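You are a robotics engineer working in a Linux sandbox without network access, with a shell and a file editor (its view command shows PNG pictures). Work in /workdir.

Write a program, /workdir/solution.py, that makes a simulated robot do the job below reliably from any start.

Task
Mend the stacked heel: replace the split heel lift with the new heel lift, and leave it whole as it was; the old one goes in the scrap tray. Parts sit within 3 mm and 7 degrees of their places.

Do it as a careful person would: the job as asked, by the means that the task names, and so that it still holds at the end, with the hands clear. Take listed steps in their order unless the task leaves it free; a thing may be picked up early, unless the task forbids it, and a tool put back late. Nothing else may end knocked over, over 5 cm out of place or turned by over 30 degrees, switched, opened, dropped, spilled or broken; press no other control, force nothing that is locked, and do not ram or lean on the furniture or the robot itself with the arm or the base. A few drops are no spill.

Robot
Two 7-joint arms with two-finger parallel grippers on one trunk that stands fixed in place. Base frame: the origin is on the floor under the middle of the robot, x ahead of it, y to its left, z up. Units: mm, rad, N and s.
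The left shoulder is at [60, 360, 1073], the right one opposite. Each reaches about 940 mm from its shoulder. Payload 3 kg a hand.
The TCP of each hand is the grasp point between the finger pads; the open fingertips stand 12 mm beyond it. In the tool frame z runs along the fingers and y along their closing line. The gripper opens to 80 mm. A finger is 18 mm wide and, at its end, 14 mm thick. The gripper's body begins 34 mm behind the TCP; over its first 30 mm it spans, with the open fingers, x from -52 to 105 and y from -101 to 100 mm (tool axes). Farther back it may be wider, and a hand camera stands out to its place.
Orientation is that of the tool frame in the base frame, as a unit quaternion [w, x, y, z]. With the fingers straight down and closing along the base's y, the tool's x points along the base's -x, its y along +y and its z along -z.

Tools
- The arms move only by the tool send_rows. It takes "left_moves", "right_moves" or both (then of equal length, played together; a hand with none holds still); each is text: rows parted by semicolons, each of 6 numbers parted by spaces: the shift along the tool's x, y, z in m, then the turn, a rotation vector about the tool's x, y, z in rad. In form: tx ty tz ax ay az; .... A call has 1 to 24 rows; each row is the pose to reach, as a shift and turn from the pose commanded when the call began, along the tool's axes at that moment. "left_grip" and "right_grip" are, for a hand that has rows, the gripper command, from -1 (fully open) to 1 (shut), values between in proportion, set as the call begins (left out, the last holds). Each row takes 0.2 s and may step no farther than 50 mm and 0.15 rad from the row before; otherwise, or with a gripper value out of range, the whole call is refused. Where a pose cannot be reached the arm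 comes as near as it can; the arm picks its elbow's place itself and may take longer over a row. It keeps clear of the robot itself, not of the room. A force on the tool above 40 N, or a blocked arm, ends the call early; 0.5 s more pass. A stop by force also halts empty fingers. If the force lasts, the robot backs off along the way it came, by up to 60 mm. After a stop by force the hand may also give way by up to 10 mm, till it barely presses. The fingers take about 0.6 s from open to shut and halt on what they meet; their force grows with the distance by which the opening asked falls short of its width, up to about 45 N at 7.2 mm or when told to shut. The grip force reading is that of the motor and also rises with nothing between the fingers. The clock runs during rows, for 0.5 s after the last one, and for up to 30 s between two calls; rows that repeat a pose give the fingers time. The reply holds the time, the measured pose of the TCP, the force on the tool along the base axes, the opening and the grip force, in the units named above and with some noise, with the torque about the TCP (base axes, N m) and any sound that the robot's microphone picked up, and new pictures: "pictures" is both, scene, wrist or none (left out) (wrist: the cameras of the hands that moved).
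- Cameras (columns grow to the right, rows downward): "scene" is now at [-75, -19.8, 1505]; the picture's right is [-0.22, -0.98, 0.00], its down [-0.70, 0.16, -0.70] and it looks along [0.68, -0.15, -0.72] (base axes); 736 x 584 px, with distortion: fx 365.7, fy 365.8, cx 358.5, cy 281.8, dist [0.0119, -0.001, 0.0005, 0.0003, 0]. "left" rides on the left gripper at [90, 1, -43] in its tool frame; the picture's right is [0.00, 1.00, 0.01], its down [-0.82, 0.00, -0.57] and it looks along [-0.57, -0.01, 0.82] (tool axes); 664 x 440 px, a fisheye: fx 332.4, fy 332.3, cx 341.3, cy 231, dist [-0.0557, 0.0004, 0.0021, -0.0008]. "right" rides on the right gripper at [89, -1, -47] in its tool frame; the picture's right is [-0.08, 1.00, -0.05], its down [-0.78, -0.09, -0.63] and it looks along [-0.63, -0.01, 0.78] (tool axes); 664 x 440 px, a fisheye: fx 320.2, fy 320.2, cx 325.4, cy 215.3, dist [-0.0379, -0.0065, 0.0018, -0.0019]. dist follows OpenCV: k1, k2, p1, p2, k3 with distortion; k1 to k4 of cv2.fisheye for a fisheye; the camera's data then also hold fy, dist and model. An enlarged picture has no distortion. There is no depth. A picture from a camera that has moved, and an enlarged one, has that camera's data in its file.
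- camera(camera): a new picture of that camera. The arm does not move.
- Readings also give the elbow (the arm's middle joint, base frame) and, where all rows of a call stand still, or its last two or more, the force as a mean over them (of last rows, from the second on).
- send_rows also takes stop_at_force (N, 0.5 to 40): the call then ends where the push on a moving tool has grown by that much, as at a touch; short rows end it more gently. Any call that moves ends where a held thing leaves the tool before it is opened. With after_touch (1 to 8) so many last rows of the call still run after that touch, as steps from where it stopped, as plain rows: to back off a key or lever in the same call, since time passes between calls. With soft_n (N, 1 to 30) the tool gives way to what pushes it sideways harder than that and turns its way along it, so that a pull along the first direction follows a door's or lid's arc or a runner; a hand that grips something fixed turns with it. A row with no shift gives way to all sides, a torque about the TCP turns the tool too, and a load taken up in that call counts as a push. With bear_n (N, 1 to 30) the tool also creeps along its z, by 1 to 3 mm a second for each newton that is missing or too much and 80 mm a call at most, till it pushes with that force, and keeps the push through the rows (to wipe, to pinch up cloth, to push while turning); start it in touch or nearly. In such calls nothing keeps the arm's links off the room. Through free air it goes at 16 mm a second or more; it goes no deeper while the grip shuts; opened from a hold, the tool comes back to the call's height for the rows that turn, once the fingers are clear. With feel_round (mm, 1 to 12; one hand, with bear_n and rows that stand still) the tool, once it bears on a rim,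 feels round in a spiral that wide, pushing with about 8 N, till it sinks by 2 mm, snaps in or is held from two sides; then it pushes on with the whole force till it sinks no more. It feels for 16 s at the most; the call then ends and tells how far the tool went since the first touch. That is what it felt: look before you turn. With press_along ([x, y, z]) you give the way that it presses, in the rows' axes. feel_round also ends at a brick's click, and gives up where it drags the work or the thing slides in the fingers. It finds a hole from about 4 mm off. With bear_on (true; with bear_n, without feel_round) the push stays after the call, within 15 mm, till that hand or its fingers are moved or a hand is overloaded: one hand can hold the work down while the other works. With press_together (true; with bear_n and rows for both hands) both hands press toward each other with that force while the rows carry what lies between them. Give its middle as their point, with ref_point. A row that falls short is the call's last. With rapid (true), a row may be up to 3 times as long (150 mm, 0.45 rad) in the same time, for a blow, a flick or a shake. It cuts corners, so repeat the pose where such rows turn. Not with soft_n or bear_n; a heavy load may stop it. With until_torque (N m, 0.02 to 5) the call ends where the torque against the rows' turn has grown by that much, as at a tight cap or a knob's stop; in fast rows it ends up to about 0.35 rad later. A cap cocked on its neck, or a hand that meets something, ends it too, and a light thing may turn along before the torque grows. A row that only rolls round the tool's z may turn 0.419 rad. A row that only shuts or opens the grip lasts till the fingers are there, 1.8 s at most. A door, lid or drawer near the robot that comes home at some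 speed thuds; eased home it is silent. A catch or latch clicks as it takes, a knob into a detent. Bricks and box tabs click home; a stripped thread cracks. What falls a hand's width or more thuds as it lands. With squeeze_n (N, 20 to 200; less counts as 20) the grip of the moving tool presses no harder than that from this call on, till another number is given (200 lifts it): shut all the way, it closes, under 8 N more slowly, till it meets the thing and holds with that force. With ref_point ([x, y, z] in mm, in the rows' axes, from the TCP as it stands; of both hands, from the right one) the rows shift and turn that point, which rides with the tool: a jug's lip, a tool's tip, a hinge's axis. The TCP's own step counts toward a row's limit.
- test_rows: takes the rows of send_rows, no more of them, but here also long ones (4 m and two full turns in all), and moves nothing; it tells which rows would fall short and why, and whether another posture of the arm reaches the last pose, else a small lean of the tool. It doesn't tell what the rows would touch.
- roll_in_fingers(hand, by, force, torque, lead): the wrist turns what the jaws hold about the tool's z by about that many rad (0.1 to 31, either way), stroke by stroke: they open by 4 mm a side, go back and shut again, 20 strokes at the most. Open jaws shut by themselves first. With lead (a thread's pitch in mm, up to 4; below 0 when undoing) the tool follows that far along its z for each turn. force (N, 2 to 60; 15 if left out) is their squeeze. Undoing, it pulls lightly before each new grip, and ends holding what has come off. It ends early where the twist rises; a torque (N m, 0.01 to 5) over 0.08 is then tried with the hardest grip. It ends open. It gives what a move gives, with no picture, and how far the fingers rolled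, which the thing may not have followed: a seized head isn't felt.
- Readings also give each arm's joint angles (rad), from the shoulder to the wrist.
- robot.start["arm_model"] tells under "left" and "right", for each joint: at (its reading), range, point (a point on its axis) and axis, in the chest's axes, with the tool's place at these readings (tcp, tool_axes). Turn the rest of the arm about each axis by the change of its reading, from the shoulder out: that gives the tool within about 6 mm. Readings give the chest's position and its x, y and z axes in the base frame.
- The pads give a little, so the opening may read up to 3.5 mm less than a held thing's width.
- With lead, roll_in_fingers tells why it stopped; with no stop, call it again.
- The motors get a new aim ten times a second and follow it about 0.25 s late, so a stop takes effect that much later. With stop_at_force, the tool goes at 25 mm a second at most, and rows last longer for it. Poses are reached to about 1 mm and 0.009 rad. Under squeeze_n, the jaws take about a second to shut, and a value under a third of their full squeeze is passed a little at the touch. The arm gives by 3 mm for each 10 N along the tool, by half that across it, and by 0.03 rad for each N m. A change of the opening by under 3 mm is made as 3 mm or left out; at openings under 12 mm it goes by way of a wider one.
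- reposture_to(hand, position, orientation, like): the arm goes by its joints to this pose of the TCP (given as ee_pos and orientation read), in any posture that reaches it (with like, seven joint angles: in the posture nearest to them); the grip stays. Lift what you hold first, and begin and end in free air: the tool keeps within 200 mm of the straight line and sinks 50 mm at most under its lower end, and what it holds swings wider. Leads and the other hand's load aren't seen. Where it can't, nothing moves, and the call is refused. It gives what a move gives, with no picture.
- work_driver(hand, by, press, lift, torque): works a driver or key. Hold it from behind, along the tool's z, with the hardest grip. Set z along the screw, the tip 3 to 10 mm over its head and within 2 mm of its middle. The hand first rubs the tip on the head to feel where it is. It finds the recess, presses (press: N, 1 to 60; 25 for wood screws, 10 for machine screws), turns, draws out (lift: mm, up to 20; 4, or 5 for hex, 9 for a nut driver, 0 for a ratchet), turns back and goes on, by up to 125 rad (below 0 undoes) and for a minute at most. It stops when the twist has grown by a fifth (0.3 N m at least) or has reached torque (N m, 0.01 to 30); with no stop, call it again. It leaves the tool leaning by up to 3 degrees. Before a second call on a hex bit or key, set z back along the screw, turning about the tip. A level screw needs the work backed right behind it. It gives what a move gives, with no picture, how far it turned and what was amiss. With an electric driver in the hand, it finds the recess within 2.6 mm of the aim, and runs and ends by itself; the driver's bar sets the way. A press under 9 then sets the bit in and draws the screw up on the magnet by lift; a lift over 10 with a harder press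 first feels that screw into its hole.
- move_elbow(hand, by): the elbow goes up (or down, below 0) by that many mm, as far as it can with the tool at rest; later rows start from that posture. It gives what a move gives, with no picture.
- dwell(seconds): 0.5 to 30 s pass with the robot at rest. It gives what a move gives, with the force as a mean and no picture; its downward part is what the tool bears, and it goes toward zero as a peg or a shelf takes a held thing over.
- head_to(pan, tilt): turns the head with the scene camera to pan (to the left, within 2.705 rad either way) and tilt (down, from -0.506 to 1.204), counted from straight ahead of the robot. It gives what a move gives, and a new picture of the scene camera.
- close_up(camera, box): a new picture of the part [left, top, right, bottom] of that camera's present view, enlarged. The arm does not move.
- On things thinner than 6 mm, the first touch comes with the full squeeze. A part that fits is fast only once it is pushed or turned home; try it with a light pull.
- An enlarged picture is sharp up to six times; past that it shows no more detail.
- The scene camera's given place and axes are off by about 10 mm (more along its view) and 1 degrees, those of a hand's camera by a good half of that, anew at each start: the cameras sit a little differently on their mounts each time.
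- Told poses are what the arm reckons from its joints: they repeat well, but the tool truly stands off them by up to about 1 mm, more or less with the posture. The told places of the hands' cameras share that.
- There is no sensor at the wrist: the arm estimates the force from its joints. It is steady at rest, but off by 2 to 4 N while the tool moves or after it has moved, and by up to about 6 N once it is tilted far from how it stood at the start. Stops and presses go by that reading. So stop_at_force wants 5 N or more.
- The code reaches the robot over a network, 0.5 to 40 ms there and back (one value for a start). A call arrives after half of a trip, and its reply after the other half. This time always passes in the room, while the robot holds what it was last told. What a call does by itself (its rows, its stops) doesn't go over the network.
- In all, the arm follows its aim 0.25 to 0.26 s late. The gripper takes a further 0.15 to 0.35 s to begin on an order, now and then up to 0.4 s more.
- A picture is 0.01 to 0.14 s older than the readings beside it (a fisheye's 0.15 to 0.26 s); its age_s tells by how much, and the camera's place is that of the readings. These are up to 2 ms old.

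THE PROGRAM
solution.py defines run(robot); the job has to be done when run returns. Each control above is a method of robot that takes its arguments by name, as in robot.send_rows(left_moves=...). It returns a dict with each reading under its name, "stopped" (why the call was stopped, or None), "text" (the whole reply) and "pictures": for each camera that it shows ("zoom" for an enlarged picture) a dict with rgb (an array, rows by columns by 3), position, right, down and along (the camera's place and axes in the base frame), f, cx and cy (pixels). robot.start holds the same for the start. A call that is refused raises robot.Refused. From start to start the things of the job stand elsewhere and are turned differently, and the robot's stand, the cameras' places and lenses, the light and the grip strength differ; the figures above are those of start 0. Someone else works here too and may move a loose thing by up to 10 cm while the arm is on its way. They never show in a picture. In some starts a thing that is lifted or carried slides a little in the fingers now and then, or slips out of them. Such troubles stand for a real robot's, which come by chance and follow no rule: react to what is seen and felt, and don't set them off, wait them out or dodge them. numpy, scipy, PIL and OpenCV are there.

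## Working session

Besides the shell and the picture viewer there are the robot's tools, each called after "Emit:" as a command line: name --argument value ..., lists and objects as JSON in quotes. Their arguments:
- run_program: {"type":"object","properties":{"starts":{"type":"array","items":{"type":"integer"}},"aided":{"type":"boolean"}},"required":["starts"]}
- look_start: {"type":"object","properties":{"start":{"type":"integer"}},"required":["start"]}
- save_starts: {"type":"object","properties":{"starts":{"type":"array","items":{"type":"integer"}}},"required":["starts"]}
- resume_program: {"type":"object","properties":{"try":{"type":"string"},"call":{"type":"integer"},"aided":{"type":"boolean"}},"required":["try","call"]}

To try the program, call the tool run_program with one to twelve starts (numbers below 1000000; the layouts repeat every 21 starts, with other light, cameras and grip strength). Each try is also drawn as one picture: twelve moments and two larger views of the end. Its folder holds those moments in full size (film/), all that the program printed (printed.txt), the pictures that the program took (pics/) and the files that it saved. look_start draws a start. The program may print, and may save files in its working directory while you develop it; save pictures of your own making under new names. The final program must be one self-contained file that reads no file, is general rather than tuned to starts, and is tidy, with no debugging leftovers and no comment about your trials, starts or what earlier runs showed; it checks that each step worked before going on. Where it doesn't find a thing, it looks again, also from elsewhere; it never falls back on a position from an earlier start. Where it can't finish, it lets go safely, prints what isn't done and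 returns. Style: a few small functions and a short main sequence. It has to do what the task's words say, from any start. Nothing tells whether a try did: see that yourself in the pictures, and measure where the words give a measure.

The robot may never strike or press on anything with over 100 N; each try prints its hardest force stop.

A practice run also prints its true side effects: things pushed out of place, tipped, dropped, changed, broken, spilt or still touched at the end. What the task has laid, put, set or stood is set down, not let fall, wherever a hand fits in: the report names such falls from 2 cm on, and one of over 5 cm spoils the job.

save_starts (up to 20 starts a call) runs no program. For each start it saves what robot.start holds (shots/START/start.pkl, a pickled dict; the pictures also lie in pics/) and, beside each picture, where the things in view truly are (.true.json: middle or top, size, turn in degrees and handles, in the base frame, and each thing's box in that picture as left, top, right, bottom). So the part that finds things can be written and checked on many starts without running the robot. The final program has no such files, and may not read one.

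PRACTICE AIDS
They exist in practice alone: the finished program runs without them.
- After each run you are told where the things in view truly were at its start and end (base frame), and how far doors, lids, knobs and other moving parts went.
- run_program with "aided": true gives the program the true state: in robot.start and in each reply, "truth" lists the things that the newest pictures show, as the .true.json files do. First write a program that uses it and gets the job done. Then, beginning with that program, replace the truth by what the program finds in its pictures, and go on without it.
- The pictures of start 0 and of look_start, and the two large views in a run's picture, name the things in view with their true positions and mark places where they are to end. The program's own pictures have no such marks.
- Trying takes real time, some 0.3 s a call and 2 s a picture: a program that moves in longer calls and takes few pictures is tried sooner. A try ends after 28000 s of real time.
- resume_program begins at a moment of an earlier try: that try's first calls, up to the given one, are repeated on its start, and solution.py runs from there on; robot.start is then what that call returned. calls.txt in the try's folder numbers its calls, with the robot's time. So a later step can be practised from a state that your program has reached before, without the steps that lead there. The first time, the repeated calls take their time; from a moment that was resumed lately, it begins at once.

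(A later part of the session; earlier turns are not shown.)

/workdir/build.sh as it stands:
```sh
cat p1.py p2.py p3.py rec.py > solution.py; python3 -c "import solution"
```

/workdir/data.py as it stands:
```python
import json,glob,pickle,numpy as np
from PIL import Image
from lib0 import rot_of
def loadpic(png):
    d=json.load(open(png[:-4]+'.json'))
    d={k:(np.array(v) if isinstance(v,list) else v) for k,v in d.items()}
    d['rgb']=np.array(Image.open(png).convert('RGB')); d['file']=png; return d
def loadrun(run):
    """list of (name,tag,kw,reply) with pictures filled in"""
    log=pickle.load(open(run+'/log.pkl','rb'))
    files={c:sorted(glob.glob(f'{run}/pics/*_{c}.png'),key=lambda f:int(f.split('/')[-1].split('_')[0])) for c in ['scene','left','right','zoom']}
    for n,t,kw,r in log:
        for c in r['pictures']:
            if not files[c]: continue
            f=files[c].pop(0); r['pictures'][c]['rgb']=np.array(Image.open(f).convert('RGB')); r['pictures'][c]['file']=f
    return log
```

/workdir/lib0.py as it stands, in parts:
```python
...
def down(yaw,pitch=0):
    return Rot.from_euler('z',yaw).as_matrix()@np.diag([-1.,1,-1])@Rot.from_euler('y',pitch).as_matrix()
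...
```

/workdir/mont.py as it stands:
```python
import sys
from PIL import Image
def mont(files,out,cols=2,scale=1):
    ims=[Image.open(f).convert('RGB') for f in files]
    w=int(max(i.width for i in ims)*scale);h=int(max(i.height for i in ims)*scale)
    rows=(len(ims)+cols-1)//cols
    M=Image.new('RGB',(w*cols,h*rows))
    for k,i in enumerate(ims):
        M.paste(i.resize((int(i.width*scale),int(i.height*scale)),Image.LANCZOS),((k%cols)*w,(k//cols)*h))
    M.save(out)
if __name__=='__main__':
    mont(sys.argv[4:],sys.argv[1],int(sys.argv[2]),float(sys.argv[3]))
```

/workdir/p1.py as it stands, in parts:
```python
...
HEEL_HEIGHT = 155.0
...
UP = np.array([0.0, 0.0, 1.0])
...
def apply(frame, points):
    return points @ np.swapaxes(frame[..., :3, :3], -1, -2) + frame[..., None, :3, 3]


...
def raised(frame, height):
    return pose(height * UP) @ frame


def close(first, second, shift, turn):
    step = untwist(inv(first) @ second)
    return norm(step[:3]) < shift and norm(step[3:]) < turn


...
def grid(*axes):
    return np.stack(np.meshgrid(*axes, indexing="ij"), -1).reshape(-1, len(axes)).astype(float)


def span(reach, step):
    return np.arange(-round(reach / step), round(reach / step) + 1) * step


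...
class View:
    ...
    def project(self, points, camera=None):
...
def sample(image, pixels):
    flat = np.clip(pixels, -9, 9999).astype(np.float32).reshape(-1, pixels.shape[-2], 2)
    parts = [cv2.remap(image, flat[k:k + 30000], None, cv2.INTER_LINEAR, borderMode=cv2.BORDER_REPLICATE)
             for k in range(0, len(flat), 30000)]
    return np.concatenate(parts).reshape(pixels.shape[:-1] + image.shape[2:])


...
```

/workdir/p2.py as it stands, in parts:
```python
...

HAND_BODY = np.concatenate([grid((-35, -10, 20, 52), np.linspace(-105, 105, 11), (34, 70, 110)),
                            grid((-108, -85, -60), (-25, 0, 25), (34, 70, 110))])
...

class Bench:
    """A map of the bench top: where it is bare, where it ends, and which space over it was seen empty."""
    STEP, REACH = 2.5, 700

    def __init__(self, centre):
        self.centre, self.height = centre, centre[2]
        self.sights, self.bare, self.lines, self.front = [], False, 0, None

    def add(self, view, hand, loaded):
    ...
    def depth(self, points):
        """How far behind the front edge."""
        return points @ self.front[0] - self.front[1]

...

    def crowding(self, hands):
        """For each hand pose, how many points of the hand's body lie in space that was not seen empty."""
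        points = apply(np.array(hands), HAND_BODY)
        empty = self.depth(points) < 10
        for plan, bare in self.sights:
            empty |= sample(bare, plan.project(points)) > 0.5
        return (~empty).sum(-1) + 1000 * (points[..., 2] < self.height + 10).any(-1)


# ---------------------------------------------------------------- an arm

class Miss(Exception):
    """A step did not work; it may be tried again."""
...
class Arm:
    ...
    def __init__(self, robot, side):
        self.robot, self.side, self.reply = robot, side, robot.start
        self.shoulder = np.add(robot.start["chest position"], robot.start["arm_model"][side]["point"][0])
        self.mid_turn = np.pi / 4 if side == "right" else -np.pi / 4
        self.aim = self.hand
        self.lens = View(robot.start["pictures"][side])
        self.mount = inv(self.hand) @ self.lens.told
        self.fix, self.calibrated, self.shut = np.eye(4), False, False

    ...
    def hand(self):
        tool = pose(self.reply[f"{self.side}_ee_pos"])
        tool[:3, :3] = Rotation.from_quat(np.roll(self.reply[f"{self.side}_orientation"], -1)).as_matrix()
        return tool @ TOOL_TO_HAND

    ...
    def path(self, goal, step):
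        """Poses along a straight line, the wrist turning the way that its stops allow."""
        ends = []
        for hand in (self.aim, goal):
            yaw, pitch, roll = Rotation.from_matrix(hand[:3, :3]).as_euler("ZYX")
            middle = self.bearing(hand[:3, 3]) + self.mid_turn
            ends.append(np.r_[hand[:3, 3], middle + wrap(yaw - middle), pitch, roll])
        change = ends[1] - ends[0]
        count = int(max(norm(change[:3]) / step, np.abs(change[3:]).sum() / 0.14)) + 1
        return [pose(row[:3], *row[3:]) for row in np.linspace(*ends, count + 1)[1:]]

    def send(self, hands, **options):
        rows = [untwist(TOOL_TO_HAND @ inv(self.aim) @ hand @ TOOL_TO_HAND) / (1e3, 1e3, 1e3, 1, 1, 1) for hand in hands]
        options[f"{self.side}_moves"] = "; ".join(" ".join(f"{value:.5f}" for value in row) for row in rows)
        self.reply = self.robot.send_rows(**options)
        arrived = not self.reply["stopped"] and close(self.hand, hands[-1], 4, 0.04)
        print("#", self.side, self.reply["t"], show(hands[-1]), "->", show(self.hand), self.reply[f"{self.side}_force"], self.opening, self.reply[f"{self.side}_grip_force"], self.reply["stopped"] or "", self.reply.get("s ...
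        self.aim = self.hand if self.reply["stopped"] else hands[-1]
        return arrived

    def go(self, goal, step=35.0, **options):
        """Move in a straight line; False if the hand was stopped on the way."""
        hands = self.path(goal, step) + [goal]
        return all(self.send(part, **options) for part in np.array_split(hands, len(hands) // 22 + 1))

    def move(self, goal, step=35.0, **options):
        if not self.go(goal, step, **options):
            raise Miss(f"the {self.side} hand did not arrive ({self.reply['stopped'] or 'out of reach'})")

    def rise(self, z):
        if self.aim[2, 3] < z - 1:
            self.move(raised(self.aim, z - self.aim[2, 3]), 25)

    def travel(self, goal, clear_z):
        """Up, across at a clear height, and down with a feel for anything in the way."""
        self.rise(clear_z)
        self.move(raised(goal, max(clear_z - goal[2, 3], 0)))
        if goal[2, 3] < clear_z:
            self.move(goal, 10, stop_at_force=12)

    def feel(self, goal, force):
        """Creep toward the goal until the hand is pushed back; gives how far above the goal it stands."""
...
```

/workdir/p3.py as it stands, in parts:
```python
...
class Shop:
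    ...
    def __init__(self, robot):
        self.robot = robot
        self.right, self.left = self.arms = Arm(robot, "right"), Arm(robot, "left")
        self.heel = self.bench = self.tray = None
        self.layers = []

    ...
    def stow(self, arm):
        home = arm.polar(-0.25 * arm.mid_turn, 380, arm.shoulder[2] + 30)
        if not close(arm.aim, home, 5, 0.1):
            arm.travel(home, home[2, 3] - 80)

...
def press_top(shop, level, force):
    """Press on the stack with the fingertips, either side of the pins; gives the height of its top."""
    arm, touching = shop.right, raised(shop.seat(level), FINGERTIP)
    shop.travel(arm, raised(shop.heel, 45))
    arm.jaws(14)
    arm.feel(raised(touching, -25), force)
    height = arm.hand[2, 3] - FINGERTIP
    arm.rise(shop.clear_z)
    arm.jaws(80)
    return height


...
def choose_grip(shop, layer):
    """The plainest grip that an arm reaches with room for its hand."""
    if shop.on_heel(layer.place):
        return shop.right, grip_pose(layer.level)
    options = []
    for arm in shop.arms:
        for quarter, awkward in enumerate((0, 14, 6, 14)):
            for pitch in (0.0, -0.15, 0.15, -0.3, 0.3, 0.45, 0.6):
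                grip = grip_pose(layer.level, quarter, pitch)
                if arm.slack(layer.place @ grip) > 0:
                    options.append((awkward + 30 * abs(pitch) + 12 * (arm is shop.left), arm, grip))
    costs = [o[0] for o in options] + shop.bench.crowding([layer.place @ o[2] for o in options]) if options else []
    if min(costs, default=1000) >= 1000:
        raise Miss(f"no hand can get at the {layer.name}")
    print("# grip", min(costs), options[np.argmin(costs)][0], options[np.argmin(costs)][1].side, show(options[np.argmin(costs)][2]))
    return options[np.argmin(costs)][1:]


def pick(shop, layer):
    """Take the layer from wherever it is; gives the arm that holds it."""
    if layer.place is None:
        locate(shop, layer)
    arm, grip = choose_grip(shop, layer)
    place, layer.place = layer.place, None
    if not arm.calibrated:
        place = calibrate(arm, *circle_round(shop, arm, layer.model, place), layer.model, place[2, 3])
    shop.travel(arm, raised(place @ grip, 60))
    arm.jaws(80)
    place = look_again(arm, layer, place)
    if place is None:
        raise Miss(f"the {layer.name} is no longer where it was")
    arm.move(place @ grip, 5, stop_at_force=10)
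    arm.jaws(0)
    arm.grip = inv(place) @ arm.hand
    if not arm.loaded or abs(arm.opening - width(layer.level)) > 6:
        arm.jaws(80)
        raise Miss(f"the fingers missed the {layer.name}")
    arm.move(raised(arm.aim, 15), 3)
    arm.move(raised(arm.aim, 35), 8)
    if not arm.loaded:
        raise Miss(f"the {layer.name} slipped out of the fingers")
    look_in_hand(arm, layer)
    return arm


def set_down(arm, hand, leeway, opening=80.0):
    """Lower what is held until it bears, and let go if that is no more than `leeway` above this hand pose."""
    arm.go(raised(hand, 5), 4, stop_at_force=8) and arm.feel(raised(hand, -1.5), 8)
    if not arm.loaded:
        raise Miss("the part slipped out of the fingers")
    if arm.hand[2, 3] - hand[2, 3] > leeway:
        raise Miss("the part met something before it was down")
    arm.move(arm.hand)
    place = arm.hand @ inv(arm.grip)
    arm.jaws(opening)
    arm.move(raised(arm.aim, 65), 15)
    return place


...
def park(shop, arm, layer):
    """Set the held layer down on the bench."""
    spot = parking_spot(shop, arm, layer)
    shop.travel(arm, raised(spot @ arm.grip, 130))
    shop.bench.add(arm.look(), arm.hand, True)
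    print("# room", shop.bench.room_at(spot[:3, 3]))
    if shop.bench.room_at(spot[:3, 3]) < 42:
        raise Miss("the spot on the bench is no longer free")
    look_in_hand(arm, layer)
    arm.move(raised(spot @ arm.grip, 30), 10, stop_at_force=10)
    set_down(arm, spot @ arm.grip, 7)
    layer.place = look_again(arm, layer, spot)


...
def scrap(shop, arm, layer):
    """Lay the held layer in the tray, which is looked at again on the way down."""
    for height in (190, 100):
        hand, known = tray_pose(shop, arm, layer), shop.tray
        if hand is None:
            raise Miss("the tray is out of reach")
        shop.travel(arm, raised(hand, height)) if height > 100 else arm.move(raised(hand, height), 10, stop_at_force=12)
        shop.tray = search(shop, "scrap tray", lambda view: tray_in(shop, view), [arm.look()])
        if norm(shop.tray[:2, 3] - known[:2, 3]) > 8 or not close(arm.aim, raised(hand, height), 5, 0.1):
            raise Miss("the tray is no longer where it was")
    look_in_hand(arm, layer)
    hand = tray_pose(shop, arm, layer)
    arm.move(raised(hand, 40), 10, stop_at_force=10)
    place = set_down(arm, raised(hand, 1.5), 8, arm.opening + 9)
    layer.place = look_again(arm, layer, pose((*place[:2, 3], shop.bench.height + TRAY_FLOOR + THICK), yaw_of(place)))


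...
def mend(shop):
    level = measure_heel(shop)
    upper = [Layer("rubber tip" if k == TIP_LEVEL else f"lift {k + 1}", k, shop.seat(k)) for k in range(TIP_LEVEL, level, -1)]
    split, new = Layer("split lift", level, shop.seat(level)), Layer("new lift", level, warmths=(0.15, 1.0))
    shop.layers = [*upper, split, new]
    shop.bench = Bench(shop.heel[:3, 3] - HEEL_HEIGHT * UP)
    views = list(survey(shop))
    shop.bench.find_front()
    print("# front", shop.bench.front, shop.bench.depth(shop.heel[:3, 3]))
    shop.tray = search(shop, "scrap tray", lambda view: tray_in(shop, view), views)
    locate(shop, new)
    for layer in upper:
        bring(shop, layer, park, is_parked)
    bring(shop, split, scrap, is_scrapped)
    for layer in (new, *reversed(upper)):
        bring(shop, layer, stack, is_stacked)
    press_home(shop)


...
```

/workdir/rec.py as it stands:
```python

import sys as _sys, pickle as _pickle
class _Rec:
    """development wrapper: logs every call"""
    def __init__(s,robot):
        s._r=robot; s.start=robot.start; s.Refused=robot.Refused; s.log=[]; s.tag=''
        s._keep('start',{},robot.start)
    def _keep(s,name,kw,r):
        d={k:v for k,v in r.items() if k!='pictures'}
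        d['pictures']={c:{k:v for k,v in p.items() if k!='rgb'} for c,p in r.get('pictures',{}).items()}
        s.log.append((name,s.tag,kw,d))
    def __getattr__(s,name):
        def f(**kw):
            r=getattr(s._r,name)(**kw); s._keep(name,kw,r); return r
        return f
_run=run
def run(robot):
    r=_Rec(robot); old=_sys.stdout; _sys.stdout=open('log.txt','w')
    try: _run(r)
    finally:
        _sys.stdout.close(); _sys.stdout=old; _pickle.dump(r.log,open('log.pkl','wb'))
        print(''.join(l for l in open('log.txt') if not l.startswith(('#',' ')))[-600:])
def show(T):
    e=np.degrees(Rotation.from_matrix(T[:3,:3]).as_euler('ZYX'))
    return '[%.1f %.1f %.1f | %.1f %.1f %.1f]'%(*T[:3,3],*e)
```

View /workdir/v/a.png

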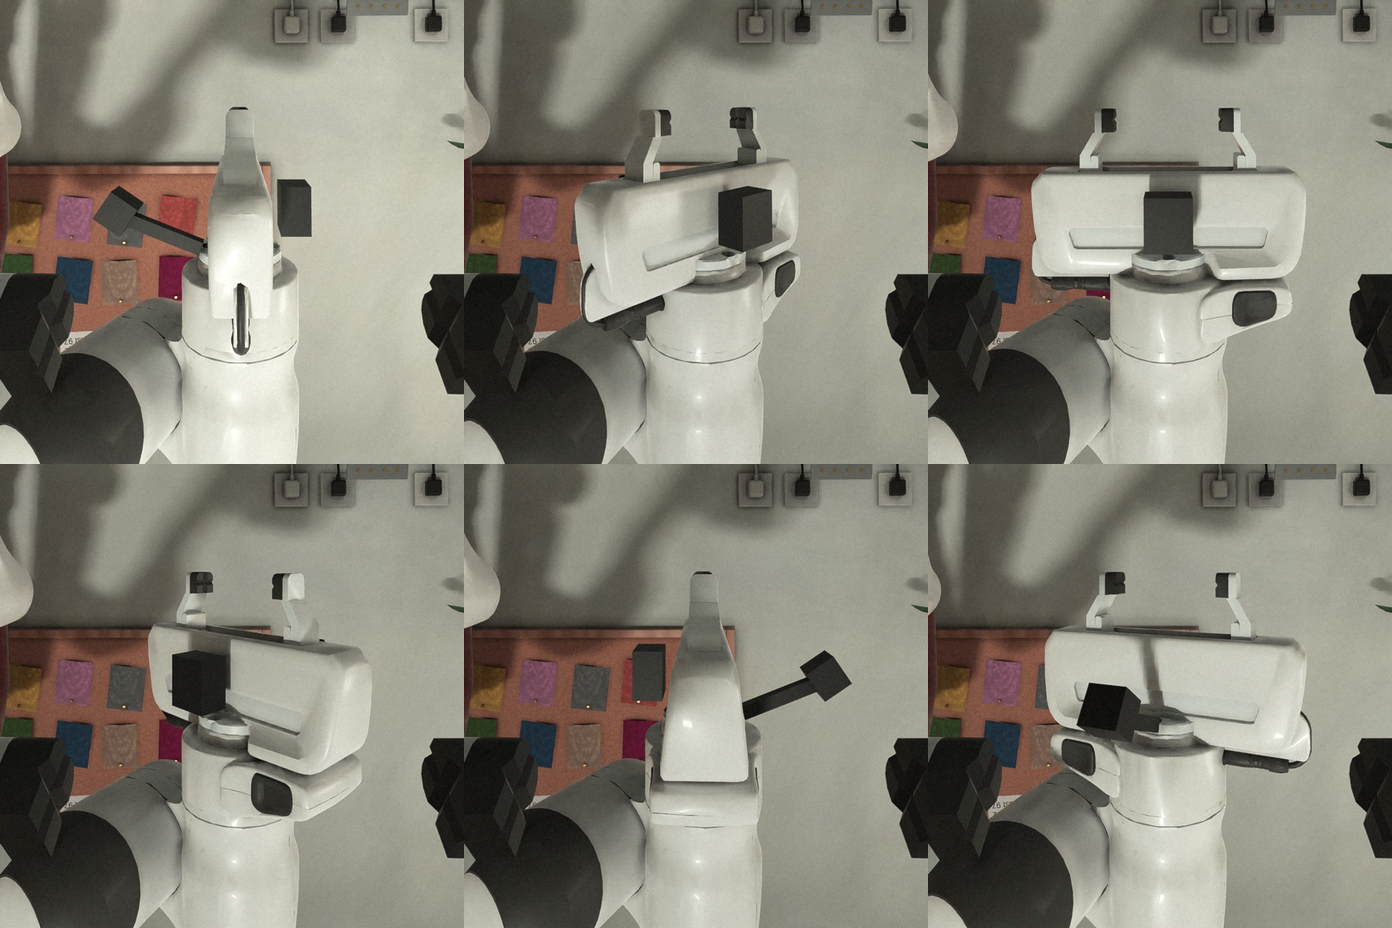

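View /workdir/v/b.png

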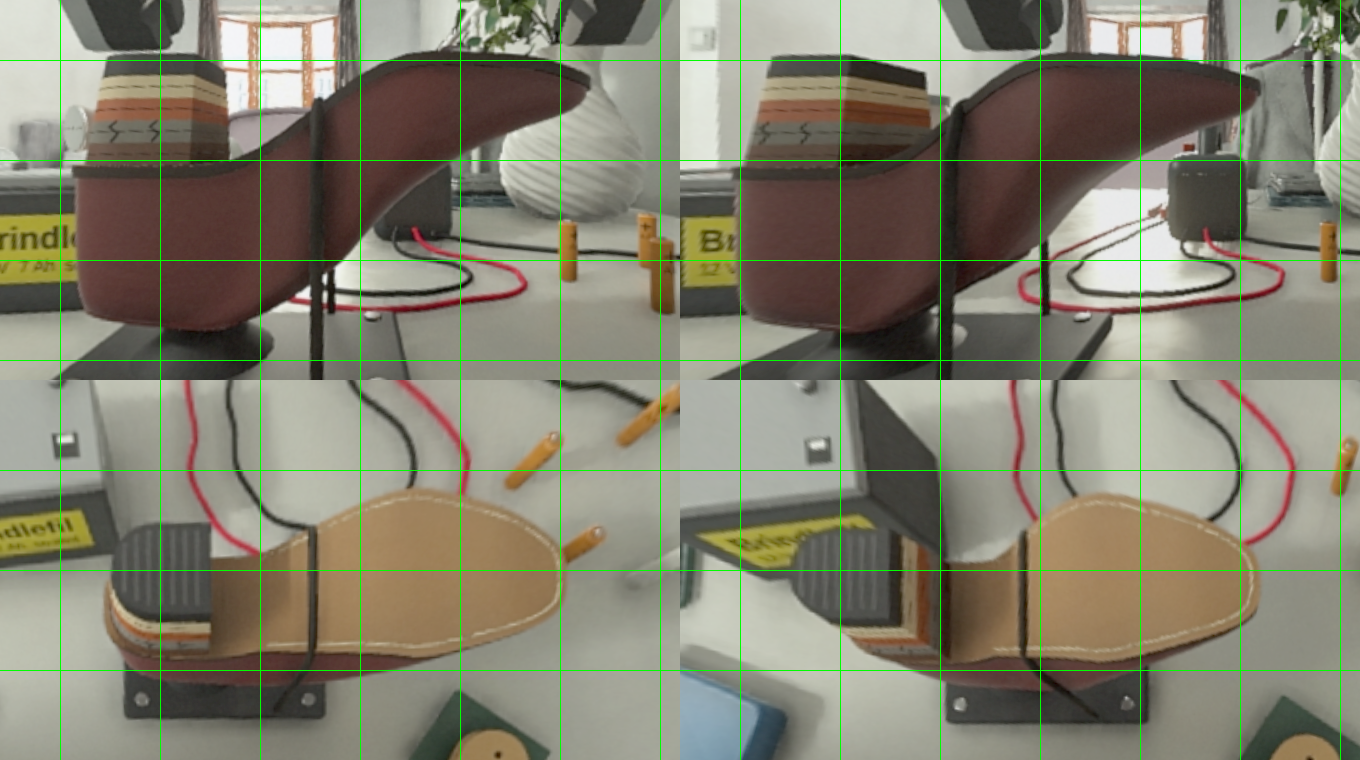

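```bash
cd /workdir
python3 - <<'E'
s=open('p2.py').read()
a=s.index("HAND_BODY ="); b=s.index("class Bench")
s=s[:a]+'''HAND_BODY = np.concatenate([grid((-22, 22), span(104, 26), [36]), grid((-32, 32), span(104, 26), (85, 140)),
                            grid((-108, -75), (-16, 16), (30, 65)), grid([53], (-18, 18), (45, 90)),
                            grid((-46, 46), [0], (110, 160))])
SHOE_DISCS = np.array([(-5, 38), (25, 38), (55, 38), (85, 44), (105, 44), (125, 45), (150, 42), (178, 34)])


'''+s[b:]
s=s.replace('''    def __init__(self, centre):
        self.centre, self.height = centre, centre[2]
        self.sights, self.bare, self.lines, self.front = [], False, 0, None
''','''    def __init__(self, heel):
        self.centre = heel[:3, 3] - HEEL_HEIGHT * UP
        self.height = self.centre[2]
        self.shoe = apply(heel, grid(SHOE_DISCS[:, 0], [0], [0]))
        self.sights, self.bumps, self.bare, self.lines, self.front = [], [], False, 0, None
''')
a=s.index("    def crowding"); b=s.index("# ---------------------------------------------------------------- an arm")
s=s[:a]+'''    def shoe_gap(self, points):
        beside = (norm(points[..., None, :2] - self.shoe[:, :2], axis=-1) - SHOE_DISCS[:, 1]).min(-1)
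        return np.maximum(beside, points[..., 2] - self.shoe[0, 2])

    def crowding(self, hands):
        """A cost for each hand pose: a little for space not seen empty, a lot for the shoe, the bench or a bump."""
        hands = np.array(hands)
        points = apply(hands, HAND_BODY)
        empty = self.depth(points) < 10
        for plan, bare in self.sights:
            empty |= sample(bare, plan.project(points)) > 0.5
        gap = np.minimum(self.shoe_gap(points), 2 * (points[..., 2] - self.height - 3)).min(-1)
        cost = (~empty).sum(-1) + np.maximum(25 - gap, 0) + BLOCKED * (gap < 4)
        for bump in self.bumps:
            cost += 150 * (norm(points - apply(bump, HAND_BODY) - (hands - bump)[:, None, 2, 3:] * UP, axis=2).max(1) < 25)
        return cost


'''+s[b:]
s=s.replace("SHOE_DISCS = np","BLOCKED = 1000\nSHOE_DISCS = np")
s=s.replace("        self.aim = self.hand\n","")
s=s.replace('        self.aim = self.hand if self.reply["stopped"] else hands[-1]\n','')
s=s.replace("self.aim","self.hand")
s=s.replace("close(self.hand, hands[-1], 4, 0.04)","close(self.hand, hands[-1], 10, 0.06)").replace("/ 0.14))","/ 0.13))")
s=s.replace('''    def travel(self, goal, clear_z):
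        """Up, across at a clear height, and down with a feel for anything in the way."""
        self.rise(clear_z)
        self.move(raised(goal, max(clear_z - goal[2, 3], 0)))
        if goal[2, 3] < clear_z:
            self.move(goal, 10, stop_at_force=12)

''','')
s=s.replace("if self.hand[2, 3] < z - 1:","if self.hand[2, 3] < z - 5:")
open('p2.py','w').write(s)

s=open('p3.py').read()
s=s.replace("arm.aim","arm.hand")
s=s.replace('''        if not close(arm.hand, home, 5, 0.1):
            arm.travel(home, home[2, 3] - 80)

    def travel(self, arm, goal):
        self.stow(self.left if arm is self.right else self.right)
        arm.travel(goal, self.clear_z)
''','''        if not close(arm.hand, home, 15, 0.1):
            arm.rise(home[2, 3] - 80)
            arm.move(home)

    def travel(self, arm, goal):
        """Up, across at a clear height, and down."""
        self.stow(self.left if arm is self.right else self.right)
        arm.rise(self.clear_z)
        arm.move(raised(goal, max(self.clear_z - goal[2, 3], 0)))
        if goal[2, 3] < self.clear_z:
            self.descend(arm, goal)

    def descend(self, arm, goal):
        """Go down with a feel for anything in the way, and remember where that was."""
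        if not arm.go(goal, 10, stop_at_force=10):
            if self.bench:
                self.bench.bumps.append(goal)
            raise Miss(f"the {arm.side} hand did not get down to its goal")
''')
s=s.replace("Bench(shop.heel[:3, 3] - HEEL_HEIGHT * UP)","Bench(shop.heel)")
s=s.replace("    arm.move(arm.hand)\n","")
s=s.replace("arm.move(place @ grip, 5, stop_at_force=10)","shop.descend(arm, raised(place @ grip, 14))\n    shop.descend(arm, place @ grip)")
s=s.replace("arm.move(raised(spot @ arm.grip, 30), 10, stop_at_force=10)","shop.descend(arm, raised(spot @ arm.grip, 30))")
s=s.replace("arm.move(raised(hand, height), 10, stop_at_force=12)","shop.descend(arm, raised(hand, height))")
s=s.replace("arm.move(raised(hand, 40), 10, stop_at_force=10)","shop.descend(arm, raised(hand, 40))")
s=s.replace("raised(hand, height), 5, 0.1)","raised(hand, height), 15, 0.1)")
s=s.replace("min(costs, default=1000) >= 1000","min(costs, default=BLOCKED) >= BLOCKED")
s=s.replace("        arm.go(raised(arm.hand, max(shop.clear_z - arm.hand[2, 3], 0)), 15)","        if arm.hand[2, 3] < shop.clear_z - 5:\n            arm.go(raised(arm.hand, shop.clear_z - arm.hand[2, 3]), 15)")
open('p3.py','w').write(s)
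E
sh build.sh; python3 - <<'E'
import pickle
l=pickle.load(open('/workdir/runs/009_start0/log.pkl','rb'))
print(l[-1][3]['stopped'], '|', l[-1][3]['text'][:500])
E
```

```text
None | t: 68.4
left_ee_pos: [433.1, 434.2, 1103.7]
left_orientation: [0.0, -0.097, 0.995, 0.001]
left_force: [-0.4, 0.9, -1.7]
left_moment: [0.06, -0.01, -0.1]
left_grip_width: 80.0
left_grip_force: 0.0
left_joint angles: [0.129, -0.567, -0.286, 2.517, -0.166, 1.18, 0.143]
left_elbow: [-38.9, 395.9, 1382.0]
right_ee_pos: [747.3, -375.7, 1032.6]
right_orientation: [-0.211, -0.006, 0.977, -0.002]
right_force: [-1.4, 0.0, 0.2]
right_moment: [0.0, -0.06, -0.04]
right_grip_width: 80.0
right_grip_force: 0.0
```

Emit:
run_program --starts '[0,1,2,3]' --aided true

```text
start 0: the program ran to its end; ended at 483 s after 263 calls; force stops 0; side effects: none; picture: runs/012_start0/film.png
truly, at the start (base frame, mm): heel lift middle [723.0, -245.0, 828.0], turned -90.0 degrees; new heel lift middle [635.0, -494.0, 737.0], turned 154.0 degrees; heel lift middle [723.0, -247.0, 848.0], turned -90.0 degrees; heel lift middle [723.0, -248.0, 858.0], turned -90.0 degrees; rubber heel tip middle [723.0, -249.0, 868.0], turned -90.0 degrees; split heel lift middle [723.0, -246.0, 838.0], turned -90.0 degrees; heel scrap top [657.0, -7.0, 722.0], turned -113.0 degrees; scrap tray middle [657.0, -7.0, 731.0], turned -113.0 degrees; lift rest middle [642.0, -494.0, 725.0], turned -124.0 degrees
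truly, at the end (base frame, mm): heel lift middle [723.0, -245.0, 828.0], turned -90.0 degrees; new heel lift middle [723.0, -245.0, 838.0], turned -89.0 degrees; heel lift middle [723.0, -247.0, 848.0], turned -89.0 degrees; heel lift middle [723.0, -247.0, 858.0], turned -89.0 degrees; rubber heel tip middle [723.0, -249.0, 868.0], turned -90.0 degrees; split heel lift middle [660.0, -6.0, 727.0], turned -37.0 degrees; heel scrap top [657.0, -7.0, 722.0], turned -113.0 degrees; lift rest middle [642.0, -494.0, 725.0], turned -124.0 degrees
truly, parts that move: bobble remover power slides from 0 (shut) to 14 (open) mm: 0 at the start, 0 to 0 on the way, 0 at the end; battery charger switch slides from 0 (shut) to 14 (open) mm: 0 at the start, 0 to 0 on the way, 0 at the end; cell charger lid turns from 0 (shut) to 105 (open) degrees: 97.7 at the start, 97.7 to 97.7 on the way, 97.7 at the end
The heel is mended.

start 1: the program ran to its end; ended at 445 s after 235 calls; force stops 0; side effects: none; picture: runs/012_start1/film.png
truly, at the start (base frame, mm): heel lift middle [712.0, -259.0, 822.0], turned -88.0 degrees; new heel lift middle [693.0, -74.0, 731.0], turned 144.0 degrees; heel lift middle [712.0, -261.0, 842.0], turned -88.0 degrees; heel lift middle [712.0, -262.0, 852.0], turned -88.0 degrees; rubber heel tip middle [712.0, -263.0, 862.0], turned -88.0 degrees; split heel lift middle [712.0, -260.0, 832.0], turned -88.0 degrees; heel scrap top [691.0, -571.0, 716.0], turned -91.0 degrees
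truly, at the end (base frame, mm): heel lift middle [712.0, -259.0, 822.0], turned -88.0 degrees; new heel lift middle [712.0, -260.0, 832.0], turned -87.0 degrees; heel lift middle [712.0, -262.0, 842.0], turned -87.0 degrees; heel lift middle [712.0, -263.0, 852.0], turned -87.0 degrees; rubber heel tip middle [712.0, -263.0, 862.0], turned -88.0 degrees; split heel lift middle [685.0, -576.0, 721.0], turned 29.0 degrees; heel scrap top [691.0, -571.0, 716.0], turned -91.0 degrees
truly, parts that move: bobble remover power slides from 0 (shut) to 14 (open) mm: 0 at the start, 0 to 0 on the way, 0 at the end; battery charger switch slides from 0 (shut) to 14 (open) mm: 0 at the start, 0 to 0 on the way, 0 at the end; cell charger lid turns from 0 (shut) to 105 (open) degrees: 93 at the start, 93 to 93 on the way, 93 at the end
Trying again: the fingers missed the lift 3
The heel is mended.

start 2: the program ran to its end; ended at 492 s after 251 calls; force stops 0; side effects: none; picture: runs/012_start2/film.png
truly, at the start (base frame, mm): heel lift middle [716.0, -337.0, 821.0], turned -93.0 degrees; new heel lift middle [640.0, -563.0, 730.0], turned 75.0 degrees; heel lift middle [716.0, -339.0, 841.0], turned -93.0 degrees; heel lift middle [716.0, -340.0, 851.0], turned -93.0 degrees; rubber heel tip middle [716.0, -341.0, 861.0], turned -93.0 degrees; split heel lift middle [716.0, -338.0, 831.0], turned -93.0 degrees; heel scrap top [666.0, -104.0, 715.0], turned 124.0 degrees; scrap tray middle [666.0, -104.0, 724.0], turned 124.0 degrees; mobile phone middle [846.0, -58.0, 715.0], turned -24.0 degrees; scooter battery middle [819.0, -257.0, 762.0], turned -89.0 degrees; coin middle [899.0, 56.0, 712.0], turned 9.0 degrees; steamer filler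 cap middle [1009.0, -165.0, 882.0], turned -131.0 degrees; coin middle [894.0, 127.0, 712.0], turned -30.0 degrees; coin middle [928.0, 55.0, 712.0], turned -49.0 degrees; coin middle [936.0, 102.0, 712.0], turned -73.0 degrees; leather tab middle [886.0, 196.0, 712.0], turned -90.0 degrees
truly, at the end (base frame, mm): heel lift middle [716.0, -337.0, 821.0], turned -93.0 degrees; new heel lift middle [716.0, -338.0, 831.0], turned -93.0 degrees; heel lift middle [716.0, -339.0, 841.0], turned -93.0 degrees; heel lift middle [716.0, -340.0, 851.0], turned -93.0 degrees; rubber heel tip middle [716.0, -341.0, 861.0], turned -93.0 degrees; split heel lift middle [672.0, -101.0, 720.0], turned -161.0 degrees; heel scrap top [666.0, -104.0, 715.0], turned 124.0 degrees
truly, parts that move: battery charger switch slides from 0 (shut) to 14 (open) mm: 0 at the start, 0 to 0 on the way, 0 at the end; cordless clothes steamer power slides from 0 (shut) to 14 (open) mm: 0 at the start, 0 to 0 on the way, 0 at the end; cell charger lid turns from 0 (shut) to 105 (open) degrees: 98.7 at the start, 98.7 to 98.7 on the way, 98.7 at the end; bobble remover power slides from 0 (shut) to 14 (open) mm: -0 at the start, -0 to -0 on the way, -0 at the end
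Trying again: the lift 4 is no longer where it was
The heel is mended.

start 3: the program ran to its end; ended at 446 s after 249 calls; force stops 1, the hardest at 40 N; side effects: none; picture: runs/012_start3/film.png
truly, at the start (base frame, mm): heel lift middle [737.0, -279.0, 826.0], turned -92.0 degrees; new heel lift middle [701.0, 50.0, 736.0], turned -172.0 degrees; heel lift middle [737.0, -281.0, 846.0], turned -92.0 degrees; heel lift middle [737.0, -282.0, 856.0], turned -92.0 degrees; rubber heel tip middle [737.0, -283.0, 867.0], turned -92.0 degrees; split heel lift middle [737.0, -280.0, 836.0], turned -92.0 degrees; heel scrap top [623.0, -607.0, 720.0], turned -76.0 degrees; lift rest middle [709.0, 65.0, 724.0], turned -113.0 degrees; scrap tray middle [623.0, -607.0, 729.0], turned -76.0 degrees; scooter battery middle [836.0, -180.0, 768.0], turned -58.0 degrees
truly, at the end (base frame, mm): heel lift middle [737.0, -279.0, 826.0], turned -92.0 degrees; new heel lift middle [695.0, 27.0, 731.0], turned -169.0 degrees; heel lift middle [606.0, -347.0, 721.0], turned 1.0 degrees; heel lift middle [623.0, -226.0, 721.0], turned -30.0 degrees; rubber heel tip middle [653.0, -137.0, 721.0], turned -66.0 degrees; split heel lift middle [627.0, -608.0, 725.0], turned 175.0 degrees; heel scrap top [623.0, -607.0, 720.0], turned -76.0 degrees
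truly, parts that move: battery charger switch slides from 0 (shut) to 14 (open) mm: 0 at the start, 0 to 0 on the way, 0 at the end; cell charger lid turns from 0 (shut) to 105 (open) degrees: 96.7 at the start, 96.7 to 96.7 on the way, 96.7 at the end; bobble remover power slides from 0 (shut) to 14 (open) mm: -0 at the start, -0 to -0 on the way, -0 at the end; cordless clothes steamer power slides from 0 (shut) to 14 (open) mm: 0 at the start, 0 to 0 on the way, 0 at the end
Trying again: the right hand did not arrive (stopped in row 6 (right hand): the held thing left the tool; the commanded pose is now the measured one)
Trying again: the new lift was not found
Trying again: the new lift was not found
Trying again: the new lift was not found
Not done: could not stack the new lift
```

```bash
cd /workdir; cp solution.py keep_012.py; for s in 1 2; do echo == $s; grep -B7 -A9 "^Trying" runs/012_start$s/log.txt | cut -c1-160; done; echo == 3;  grep -m1 -B14 -A14 "^Trying" runs/012_start3/log.txt | cut -c1-190; grep "passed its" runs/012_start3/log.txt | cut -c1-250
```

```text
== 1
# right 288.7 [585.9 -281.6 785.4 | 8.5 0.2 0.0] -> [585.8 -281.6 785.4 | 8.5 0.2 0.0] [-1.5, 1.0, 0.6] 80.0 0.0  
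# again lift 3 0.9 0.93 [582.7 -282.0 722.1 | 8.5 0.0 0.0]
#   warmth lift 3 0.35 [0.25 0.58]
# right 291.5 [585.6 -281.5 739.1 | 8.5 0.0 0.0] -> [584.9 -281.7 738.6 | 8.5 0.2 0.0] [-0.2, 0.0, 0.8] 80.0 0.0  
# right 292.7 [585.6 -281.5 725.1 | 8.5 0.0 0.0] -> [586.2 -281.2 725.4 | 8.5 -0.4 0.3] [-1.1, -0.1, 1.0] 80.0 0.1  
# right 294.7 [586.2 -281.2 725.4 | 8.5 -0.4 0.3] -> [586.2 -281.2 725.4 | 8.5 -0.4 0.3] [-0.9, -0.2, 1.0] 0.0 27.0  
# right 296.8 [586.2 -281.2 725.4 | 8.5 -0.4 0.3] -> [586.2 -281.2 725.4 | 8.5 -0.4 0.3] [-1.0, 0.0, 1.0] 79.5 0.1  
Trying again: the fingers missed the lift 3
# right 300.3 [586.2 -281.2 926.9 | 8.5 -0.4 0.3] -> [586.4 -281.1 927.0 | 8.5 -0.4 0.3] [-0.1, -0.2, -0.1] 79.5 0.0  
# right 303.6 [711.9 -262.2 941.9 | -87.4 0.0 0.0] -> [711.9 -261.7 940.9 | -87.7 -0.3 -0.2] [-1.4, 0.1, 0.7] 79.5 0.1  
# again lift 3 0.6 0.45 [711.0 -257.0 845.3 | -87.3 0.0 0.0]
# right 307.8 [712.7 -262.1 1056.9 | 8.5 20.1 -0.0] -> [712.9 -263.0 1057.6 | 8.7 19.8 0.0] [0.1, 0.1, 0.1] 79.5 0.1  
# cand 0.8 [685.8 -573.6 728.9 | 30.0 0.0 0.0]
#   warmth lift 3 -0.036 [0.25 0.58]
# cand 0.8 [585.3 -378.6 728.9 | 10.0 0.0 0.0]
#   warmth lift 3 0.366 [0.25 0.58]
# cand fit 0.7 [584.8 -379.9 722.4 | 11.2 0.0 0.0]
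== 2
#   warmth lift 3 0.427 [0.26 0.59]
# grip 1.0 0.0 right [3.0 0.0 3.0 | 0.0 0.0 0.0]
# right 376.9 [715.9 -343.7 927.3 | -93.6 -0.6 0.2] -> [716.6 -344.0 927.3 | -93.6 -0.6 0.2] [-0.4, 0.1, -0.8] 79.9 0.1  
# right 380.2 [589.8 -376.6 927.3 | -2.0 0.0 0.0] -> [589.5 -377.4 927.8 | -1.7 0.1 -0.1] [0.6, 0.8, 0.0] 79.9 0.1  
# right 386.6 [589.8 -376.6 785.3 | -2.0 0.0 0.0] -> [590.0 -376.8 785.9 | -1.8 0.1 -0.1] [0.3, 1.1, 1.2] 79.9 0.1  
# right 388.0 [590.0 -376.8 785.9 | -1.8 0.1 -0.1] -> [589.9 -376.8 786.0 | -1.8 0.1 -0.1] [0.4, 1.1, 1.4] 79.9 0.1  
# again lift 4 0.07 0.1 [593.1 -373.4 721.9 | 7.5 0.0 0.0]
Trying again: the lift 4 is no longer where it was
# right 390.9 [589.9 -376.8 927.3 | -1.8 0.1 -0.1] -> [589.1 -376.6 926.8 | -1.8 0.2 -0.1] [0.4, 1.2, -0.7] 79.9 0.0  
# right 394.2 [716.6 -341.4 942.3 | -93.5 0.0 0.0] -> [717.1 -341.9 942.8 | -93.8 0.2 -0.0] [-0.8, -0.7, -0.2] 79.9 0.1  
# again lift 4 0.58 0.47 [716.6 -336.3 853.1 | -94.1 0.0 0.0]
# right 398.3 [719.8 -341.3 1057.3 | 1.6 20.1 -0.0] -> [719.8 -341.1 1057.2 | 1.6 19.8 -0.2] [-0.8, 0.4, -0.1] 79.9 0.0  
# cand 0.8 [671.3 -105.3 729.3 | -160.0 0.0 0.0]
#   warmth lift 4 -0.021 [-0.04  0.14]
# cand 0.79 [579.8 -463.8 729.3 | 0.0 0.0 0.0]
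#   warmth lift 4 0.089 [-0.04  0.14]
# cand fit 0.72 [578.9 -464.9 724.2 | -1.3 0.0 0.0]
== 3
# again split lift 0.92 0.93 [625.0 -607.6 731.4 | 175.9 0.0 0.0]
#   warmth split lift 0.044 [-0.04  0.14]
# grip 18.0 0.0 right [3.0 0.0 3.0 | 0.0 0.0 0.0]
# right 234.5 [622.0 -607.4 931.9 | 175.9 0.4 0.3] -> [622.1 -607.6 932.0 | 175.9 0.4 0.3] [0.2, -1.7, -0.7] 62.8 0.0  
# right 239.2 [694.1 49.8 931.9 | -172.0 0.0 0.0] -> [690.6 49.8 933.6 | -171.7 -0.2 0.1] [-0.8, -2.2, 0.0] 62.8 0.0  
# right 244.9 [694.1 49.8 806.6 | -172.0 0.0 0.0] -> [694.7 50.2 806.3 | -171.7 0.0 -0.3] [0.6, -1.1, -0.9] 62.8 0.1  
# right 246.5 [694.7 50.2 806.3 | -171.7 0.0 -0.3] -> [694.7 50.2 806.2 | -171.7 0.0 -0.3] [0.6, -1.1, -1.0] 79.8 0.0  
# again new lift 0.9 0.95 [698.5 49.9 741.6 | -172.0 0.0 0.0]
#   warmth new lift 0.187 [0.15 1.  ]
# right 249.3 [695.5 49.5 758.6 | -172.0 0.0 0.0] -> [695.4 49.4 759.3 | -172.1 0.1 0.0] [1.0, -2.2, -0.6] 79.8 0.1  
# right 250.6 [695.5 49.5 744.6 | -172.0 0.0 0.0] -> [696.3 49.0 744.6 | -172.1 0.1 0.0] [0.1, -2.0, 0.9] 79.8 0.1  
# right 252.3 [696.3 49.0 744.6 | -172.1 0.1 0.0] -> [696.3 49.1 744.6 | -172.1 0.1 0.0] [0.0, -2.2, 0.8] 53.8 39.1  
# right 254.2 [696.3 49.1 759.6 | -172.1 0.1 0.0] -> [695.5 49.5 759.2 | -172.0 0.1 0.0] [-0.3, -2.5, -0.4] 53.8 38.9  
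# right 255.8 [695.5 49.5 794.2 | -172.0 0.1 0.0] -> [695.8 49.9 794.5 | -172.0 0.2 0.0] [0.0, 0.1, 1.0] 25.0 0.0 stopped in row 6 (right hand): the held thing left the tool; the commanded p
Trying again: the right hand did not arrive (stopped in row 6 (right hand): the held thing left the tool; the commanded pose is now the measured one)
# right 258.0 [695.8 49.9 794.5 | -172.0 0.2 0.0] -> [695.6 49.9 794.3 | -172.0 0.2 0.0] [-0.3, 0.2, 1.0] 80.0 0.0  
# right 260.7 [695.6 49.9 931.9 | -172.0 0.2 0.0] -> [695.7 49.6 932.2 | -172.0 0.2 0.0] [-0.1, -2.8, 0.0] 80.0 0.0  
# right 265.2 [717.5 -125.1 939.9 | 40.7 0.1 0.0] -> [717.3 -125.1 940.2 | 40.5 -0.1 0.2] [-1.0, 0.6, -1.7] 80.0 0.1  
# right 269.5 [737.1 -282.3 946.9 | -91.8 0.0 0.0] -> [738.2 -282.4 947.2 | -91.6 -0.1 -0.1] [-2.0, -0.4, -0.2] 80.0 0.0  
# again new lift 0.51 0.34 [737.0 -277.1 841.9 | -91.2 0.0 0.0]
# right 273.7 [715.6 -284.8 1061.9 | 6.6 20.1 0.0] -> [715.0 -283.9 1062.1 | 6.5 20.1 -0.1] [-0.5, -0.8, -0.9] 80.0 0.1  
# cand 0.8 [606.5 -345.8 733.9 | 0.0 0.0 0.0]
#   warmth new lift 0.411 [0.07 0.3 ]
# cand 0.79 [624.5 -605.3 733.9 | 175.0 0.0 0.0]
#   warmth new lift 0.049 [0.07 0.3 ]
# cand 0.74 [621.5 -227.3 733.9 | -30.0 0.0 0.0]
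#   warmth new lift 0.125 [0.07 0.3 ]
# cand 0.7 [687.5 29.2 733.9 | -165.0 0.0 0.0]
#   warmth new lift 0.199 [0.07 0.3 ]
# right 181.9 [610.5 -346.4 730.2 | 1.3 0.3 0.1] -> [609.4 -345.2 729.0 | 1.3 0.3 0.0] [0.1, 0.0, -0.3] 76.8 0.1 stopped in row 1 (right hand): the force on the tool passed its limit at 40 N (the readings are from after the stop); the commanded pose 
```

View /workdir/runs/012_start3/film.png

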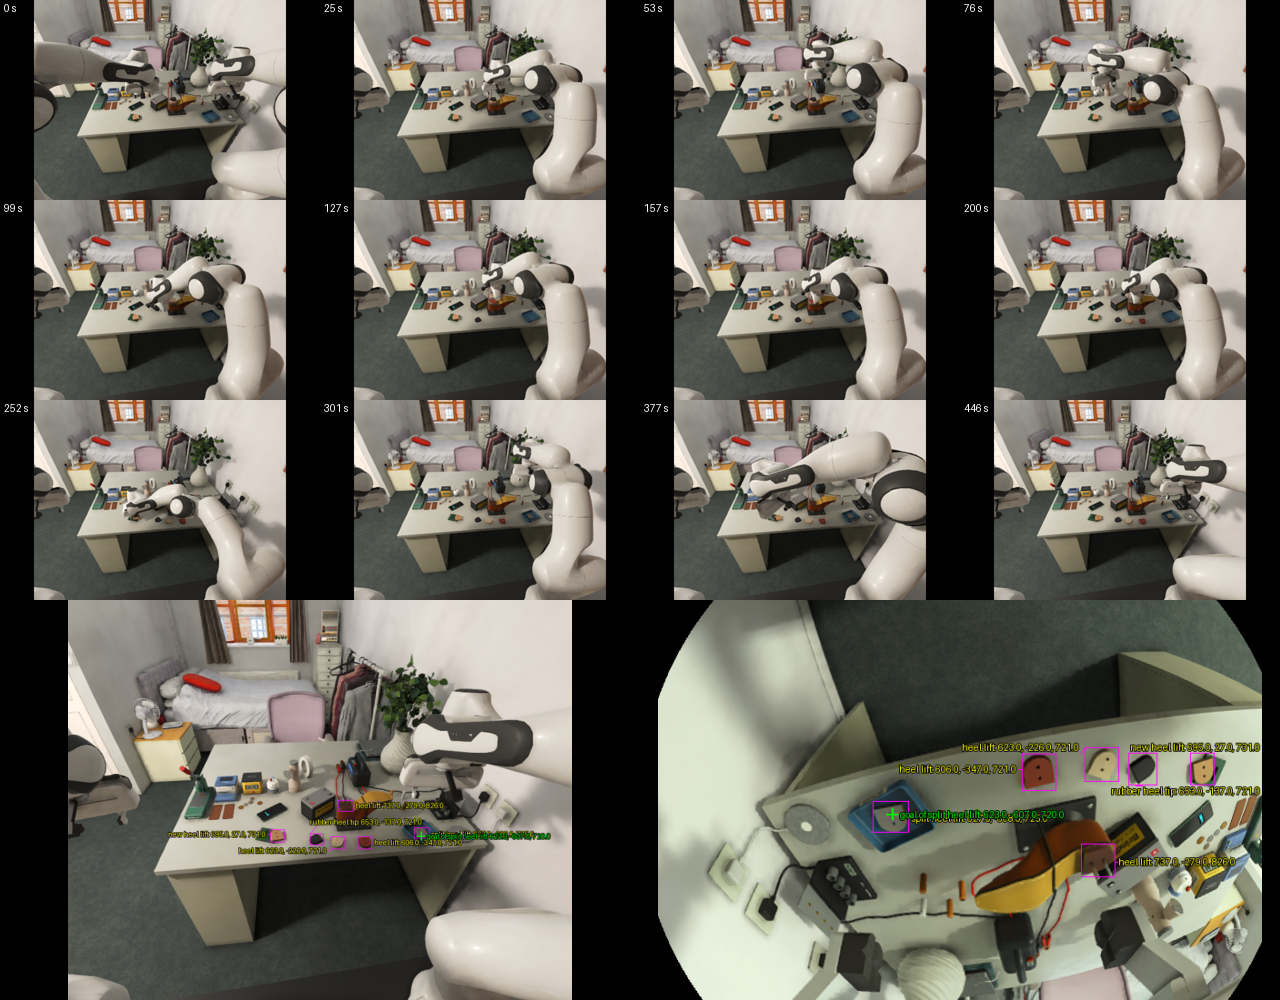

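```bash
cd /workdir && grep -B9 -A3 "passed its" runs/012_start3/log.txt | cut -c1-150; grep -A1 "cand fit" runs/012_start3/log.txt | grep fit | head -12; python3 - <<'E'
from data import *
log=loadrun('runs/012_start3')
fs=[r['pictures']['zoom']['file'] for n,t,kw,r in log if n=='close_up' and (180<r['t']<190 or 270<r['t']<300)]
print(fs)
import os; os.system('python3 mont.py v/a.png 3 0.6 '+' '.join(fs[:6]))
E
```

```text
# spot 183 10.273580809436831 [607.1 -347.3 726.9 | 1.3 0.0 0.0]
# right 165.2 [736.1 -285.1 931.9 | -91.9 0.2 0.2] -> [736.4 -284.7 931.6 | -91.9 0.2 0.2] [0.4, -1.9, -0.8] 51.5 39.0  
# right 168.6 [609.4 -346.6 931.9 | 1.3 0.4 0.1] -> [609.7 -346.6 932.0 | 1.0 0.3 -0.1] [0.7, 0.7, 1.0] 51.5 39.3  
# right 172.2 [609.4 -346.6 860.0 | 1.3 0.4 0.1] -> [608.7 -346.9 859.9 | 1.5 0.3 -0.1] [0.1, -0.3, 1.3] 51.5 39.1  
# room 55.90169943749474
# in hand lift 3 0.88 [2.5 0.7 3.0 | -0.1 0.4 0.0] was [2.4 0.7 3.1 | -0.0 0.4 0.1]
# right 177.1 [609.5 -346.6 759.9 | 1.3 0.4 0.0] -> [609.5 -346.2 759.5 | 1.5 0.3 0.3] [0.1, -1.9, 1.5] 51.5 39.0  
# right 179.3 [609.5 -346.6 734.9 | 1.3 0.4 0.0] -> [609.5 -346.3 735.5 | 1.3 0.5 0.0] [0.1, -1.1, 0.9] 51.5 39.1  
# right 181.0 [609.5 -346.6 728.4 | 1.3 0.4 0.0] -> [610.5 -346.4 730.2 | 1.3 0.3 0.1] [0.0, 0.2, 5.1] 51.5 39.6  
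# right 181.9 [610.5 -346.4 730.2 | 1.3 0.3 0.1] -> [609.4 -345.2 729.0 | 1.3 0.3 0.0] [0.1, 0.0, -0.3] 76.8 0.1 stopped in row 1 (right hand): the fo
# right 183.6 [609.4 -345.2 794.0 | 1.3 0.3 0.0] -> [609.6 -345.9 793.6 | 1.1 0.3 -0.1] [0.1, 0.8, 0.2] 74.0 0.1  
# again lift 3 0.9 0.91 [608.1 -346.6 727.3 | 1.1 0.0 0.0]
#   warmth lift 3 0.354 [0.23 0.54]
# cand fit 0.8 [695.8 48.0 745.7 | -171.9 0.0 0.0]
# cand fit 0.28 [773.0 -346.6 739.3 | 3.7 0.0 0.0]
# cand fit 0.79 [695.8 48.3 745.3 | -171.9 0.0 0.0]
# cand fit 0.91 [697.1 50.2 743.5 | -172.0 0.0 0.0]
# cand fit 0.9 [697.1 50.2 743.6 | -172.0 0.0 0.0]
# cand fit 0.32 [690.3 29.9 733.0 | -168.9 0.0 0.0]
# cand fit 0.3 [750.7 -289.5 735.3 | 172.9 0.0 0.0]
# cand fit 0.28 [781.7 -142.5 732.6 | 132.8 0.0 0.0]
# cand fit 0.28 [1030.7 -94.8 721.4 | 109.6 0.0 0.0]
# cand fit 0.4 [688.8 25.1 744.6 | -167.9 0.0 0.0]
# cand fit 0.38 [687.9 23.3 748.5 | -167.2 0.0 0.0]
# cand fit 0.25 [863.2 264.6 725.8 | -89.1 0.0 0.0]Traceback (most recent call last):
  File "<stdin>", line 3, in <module>
KeyError: 't'
```

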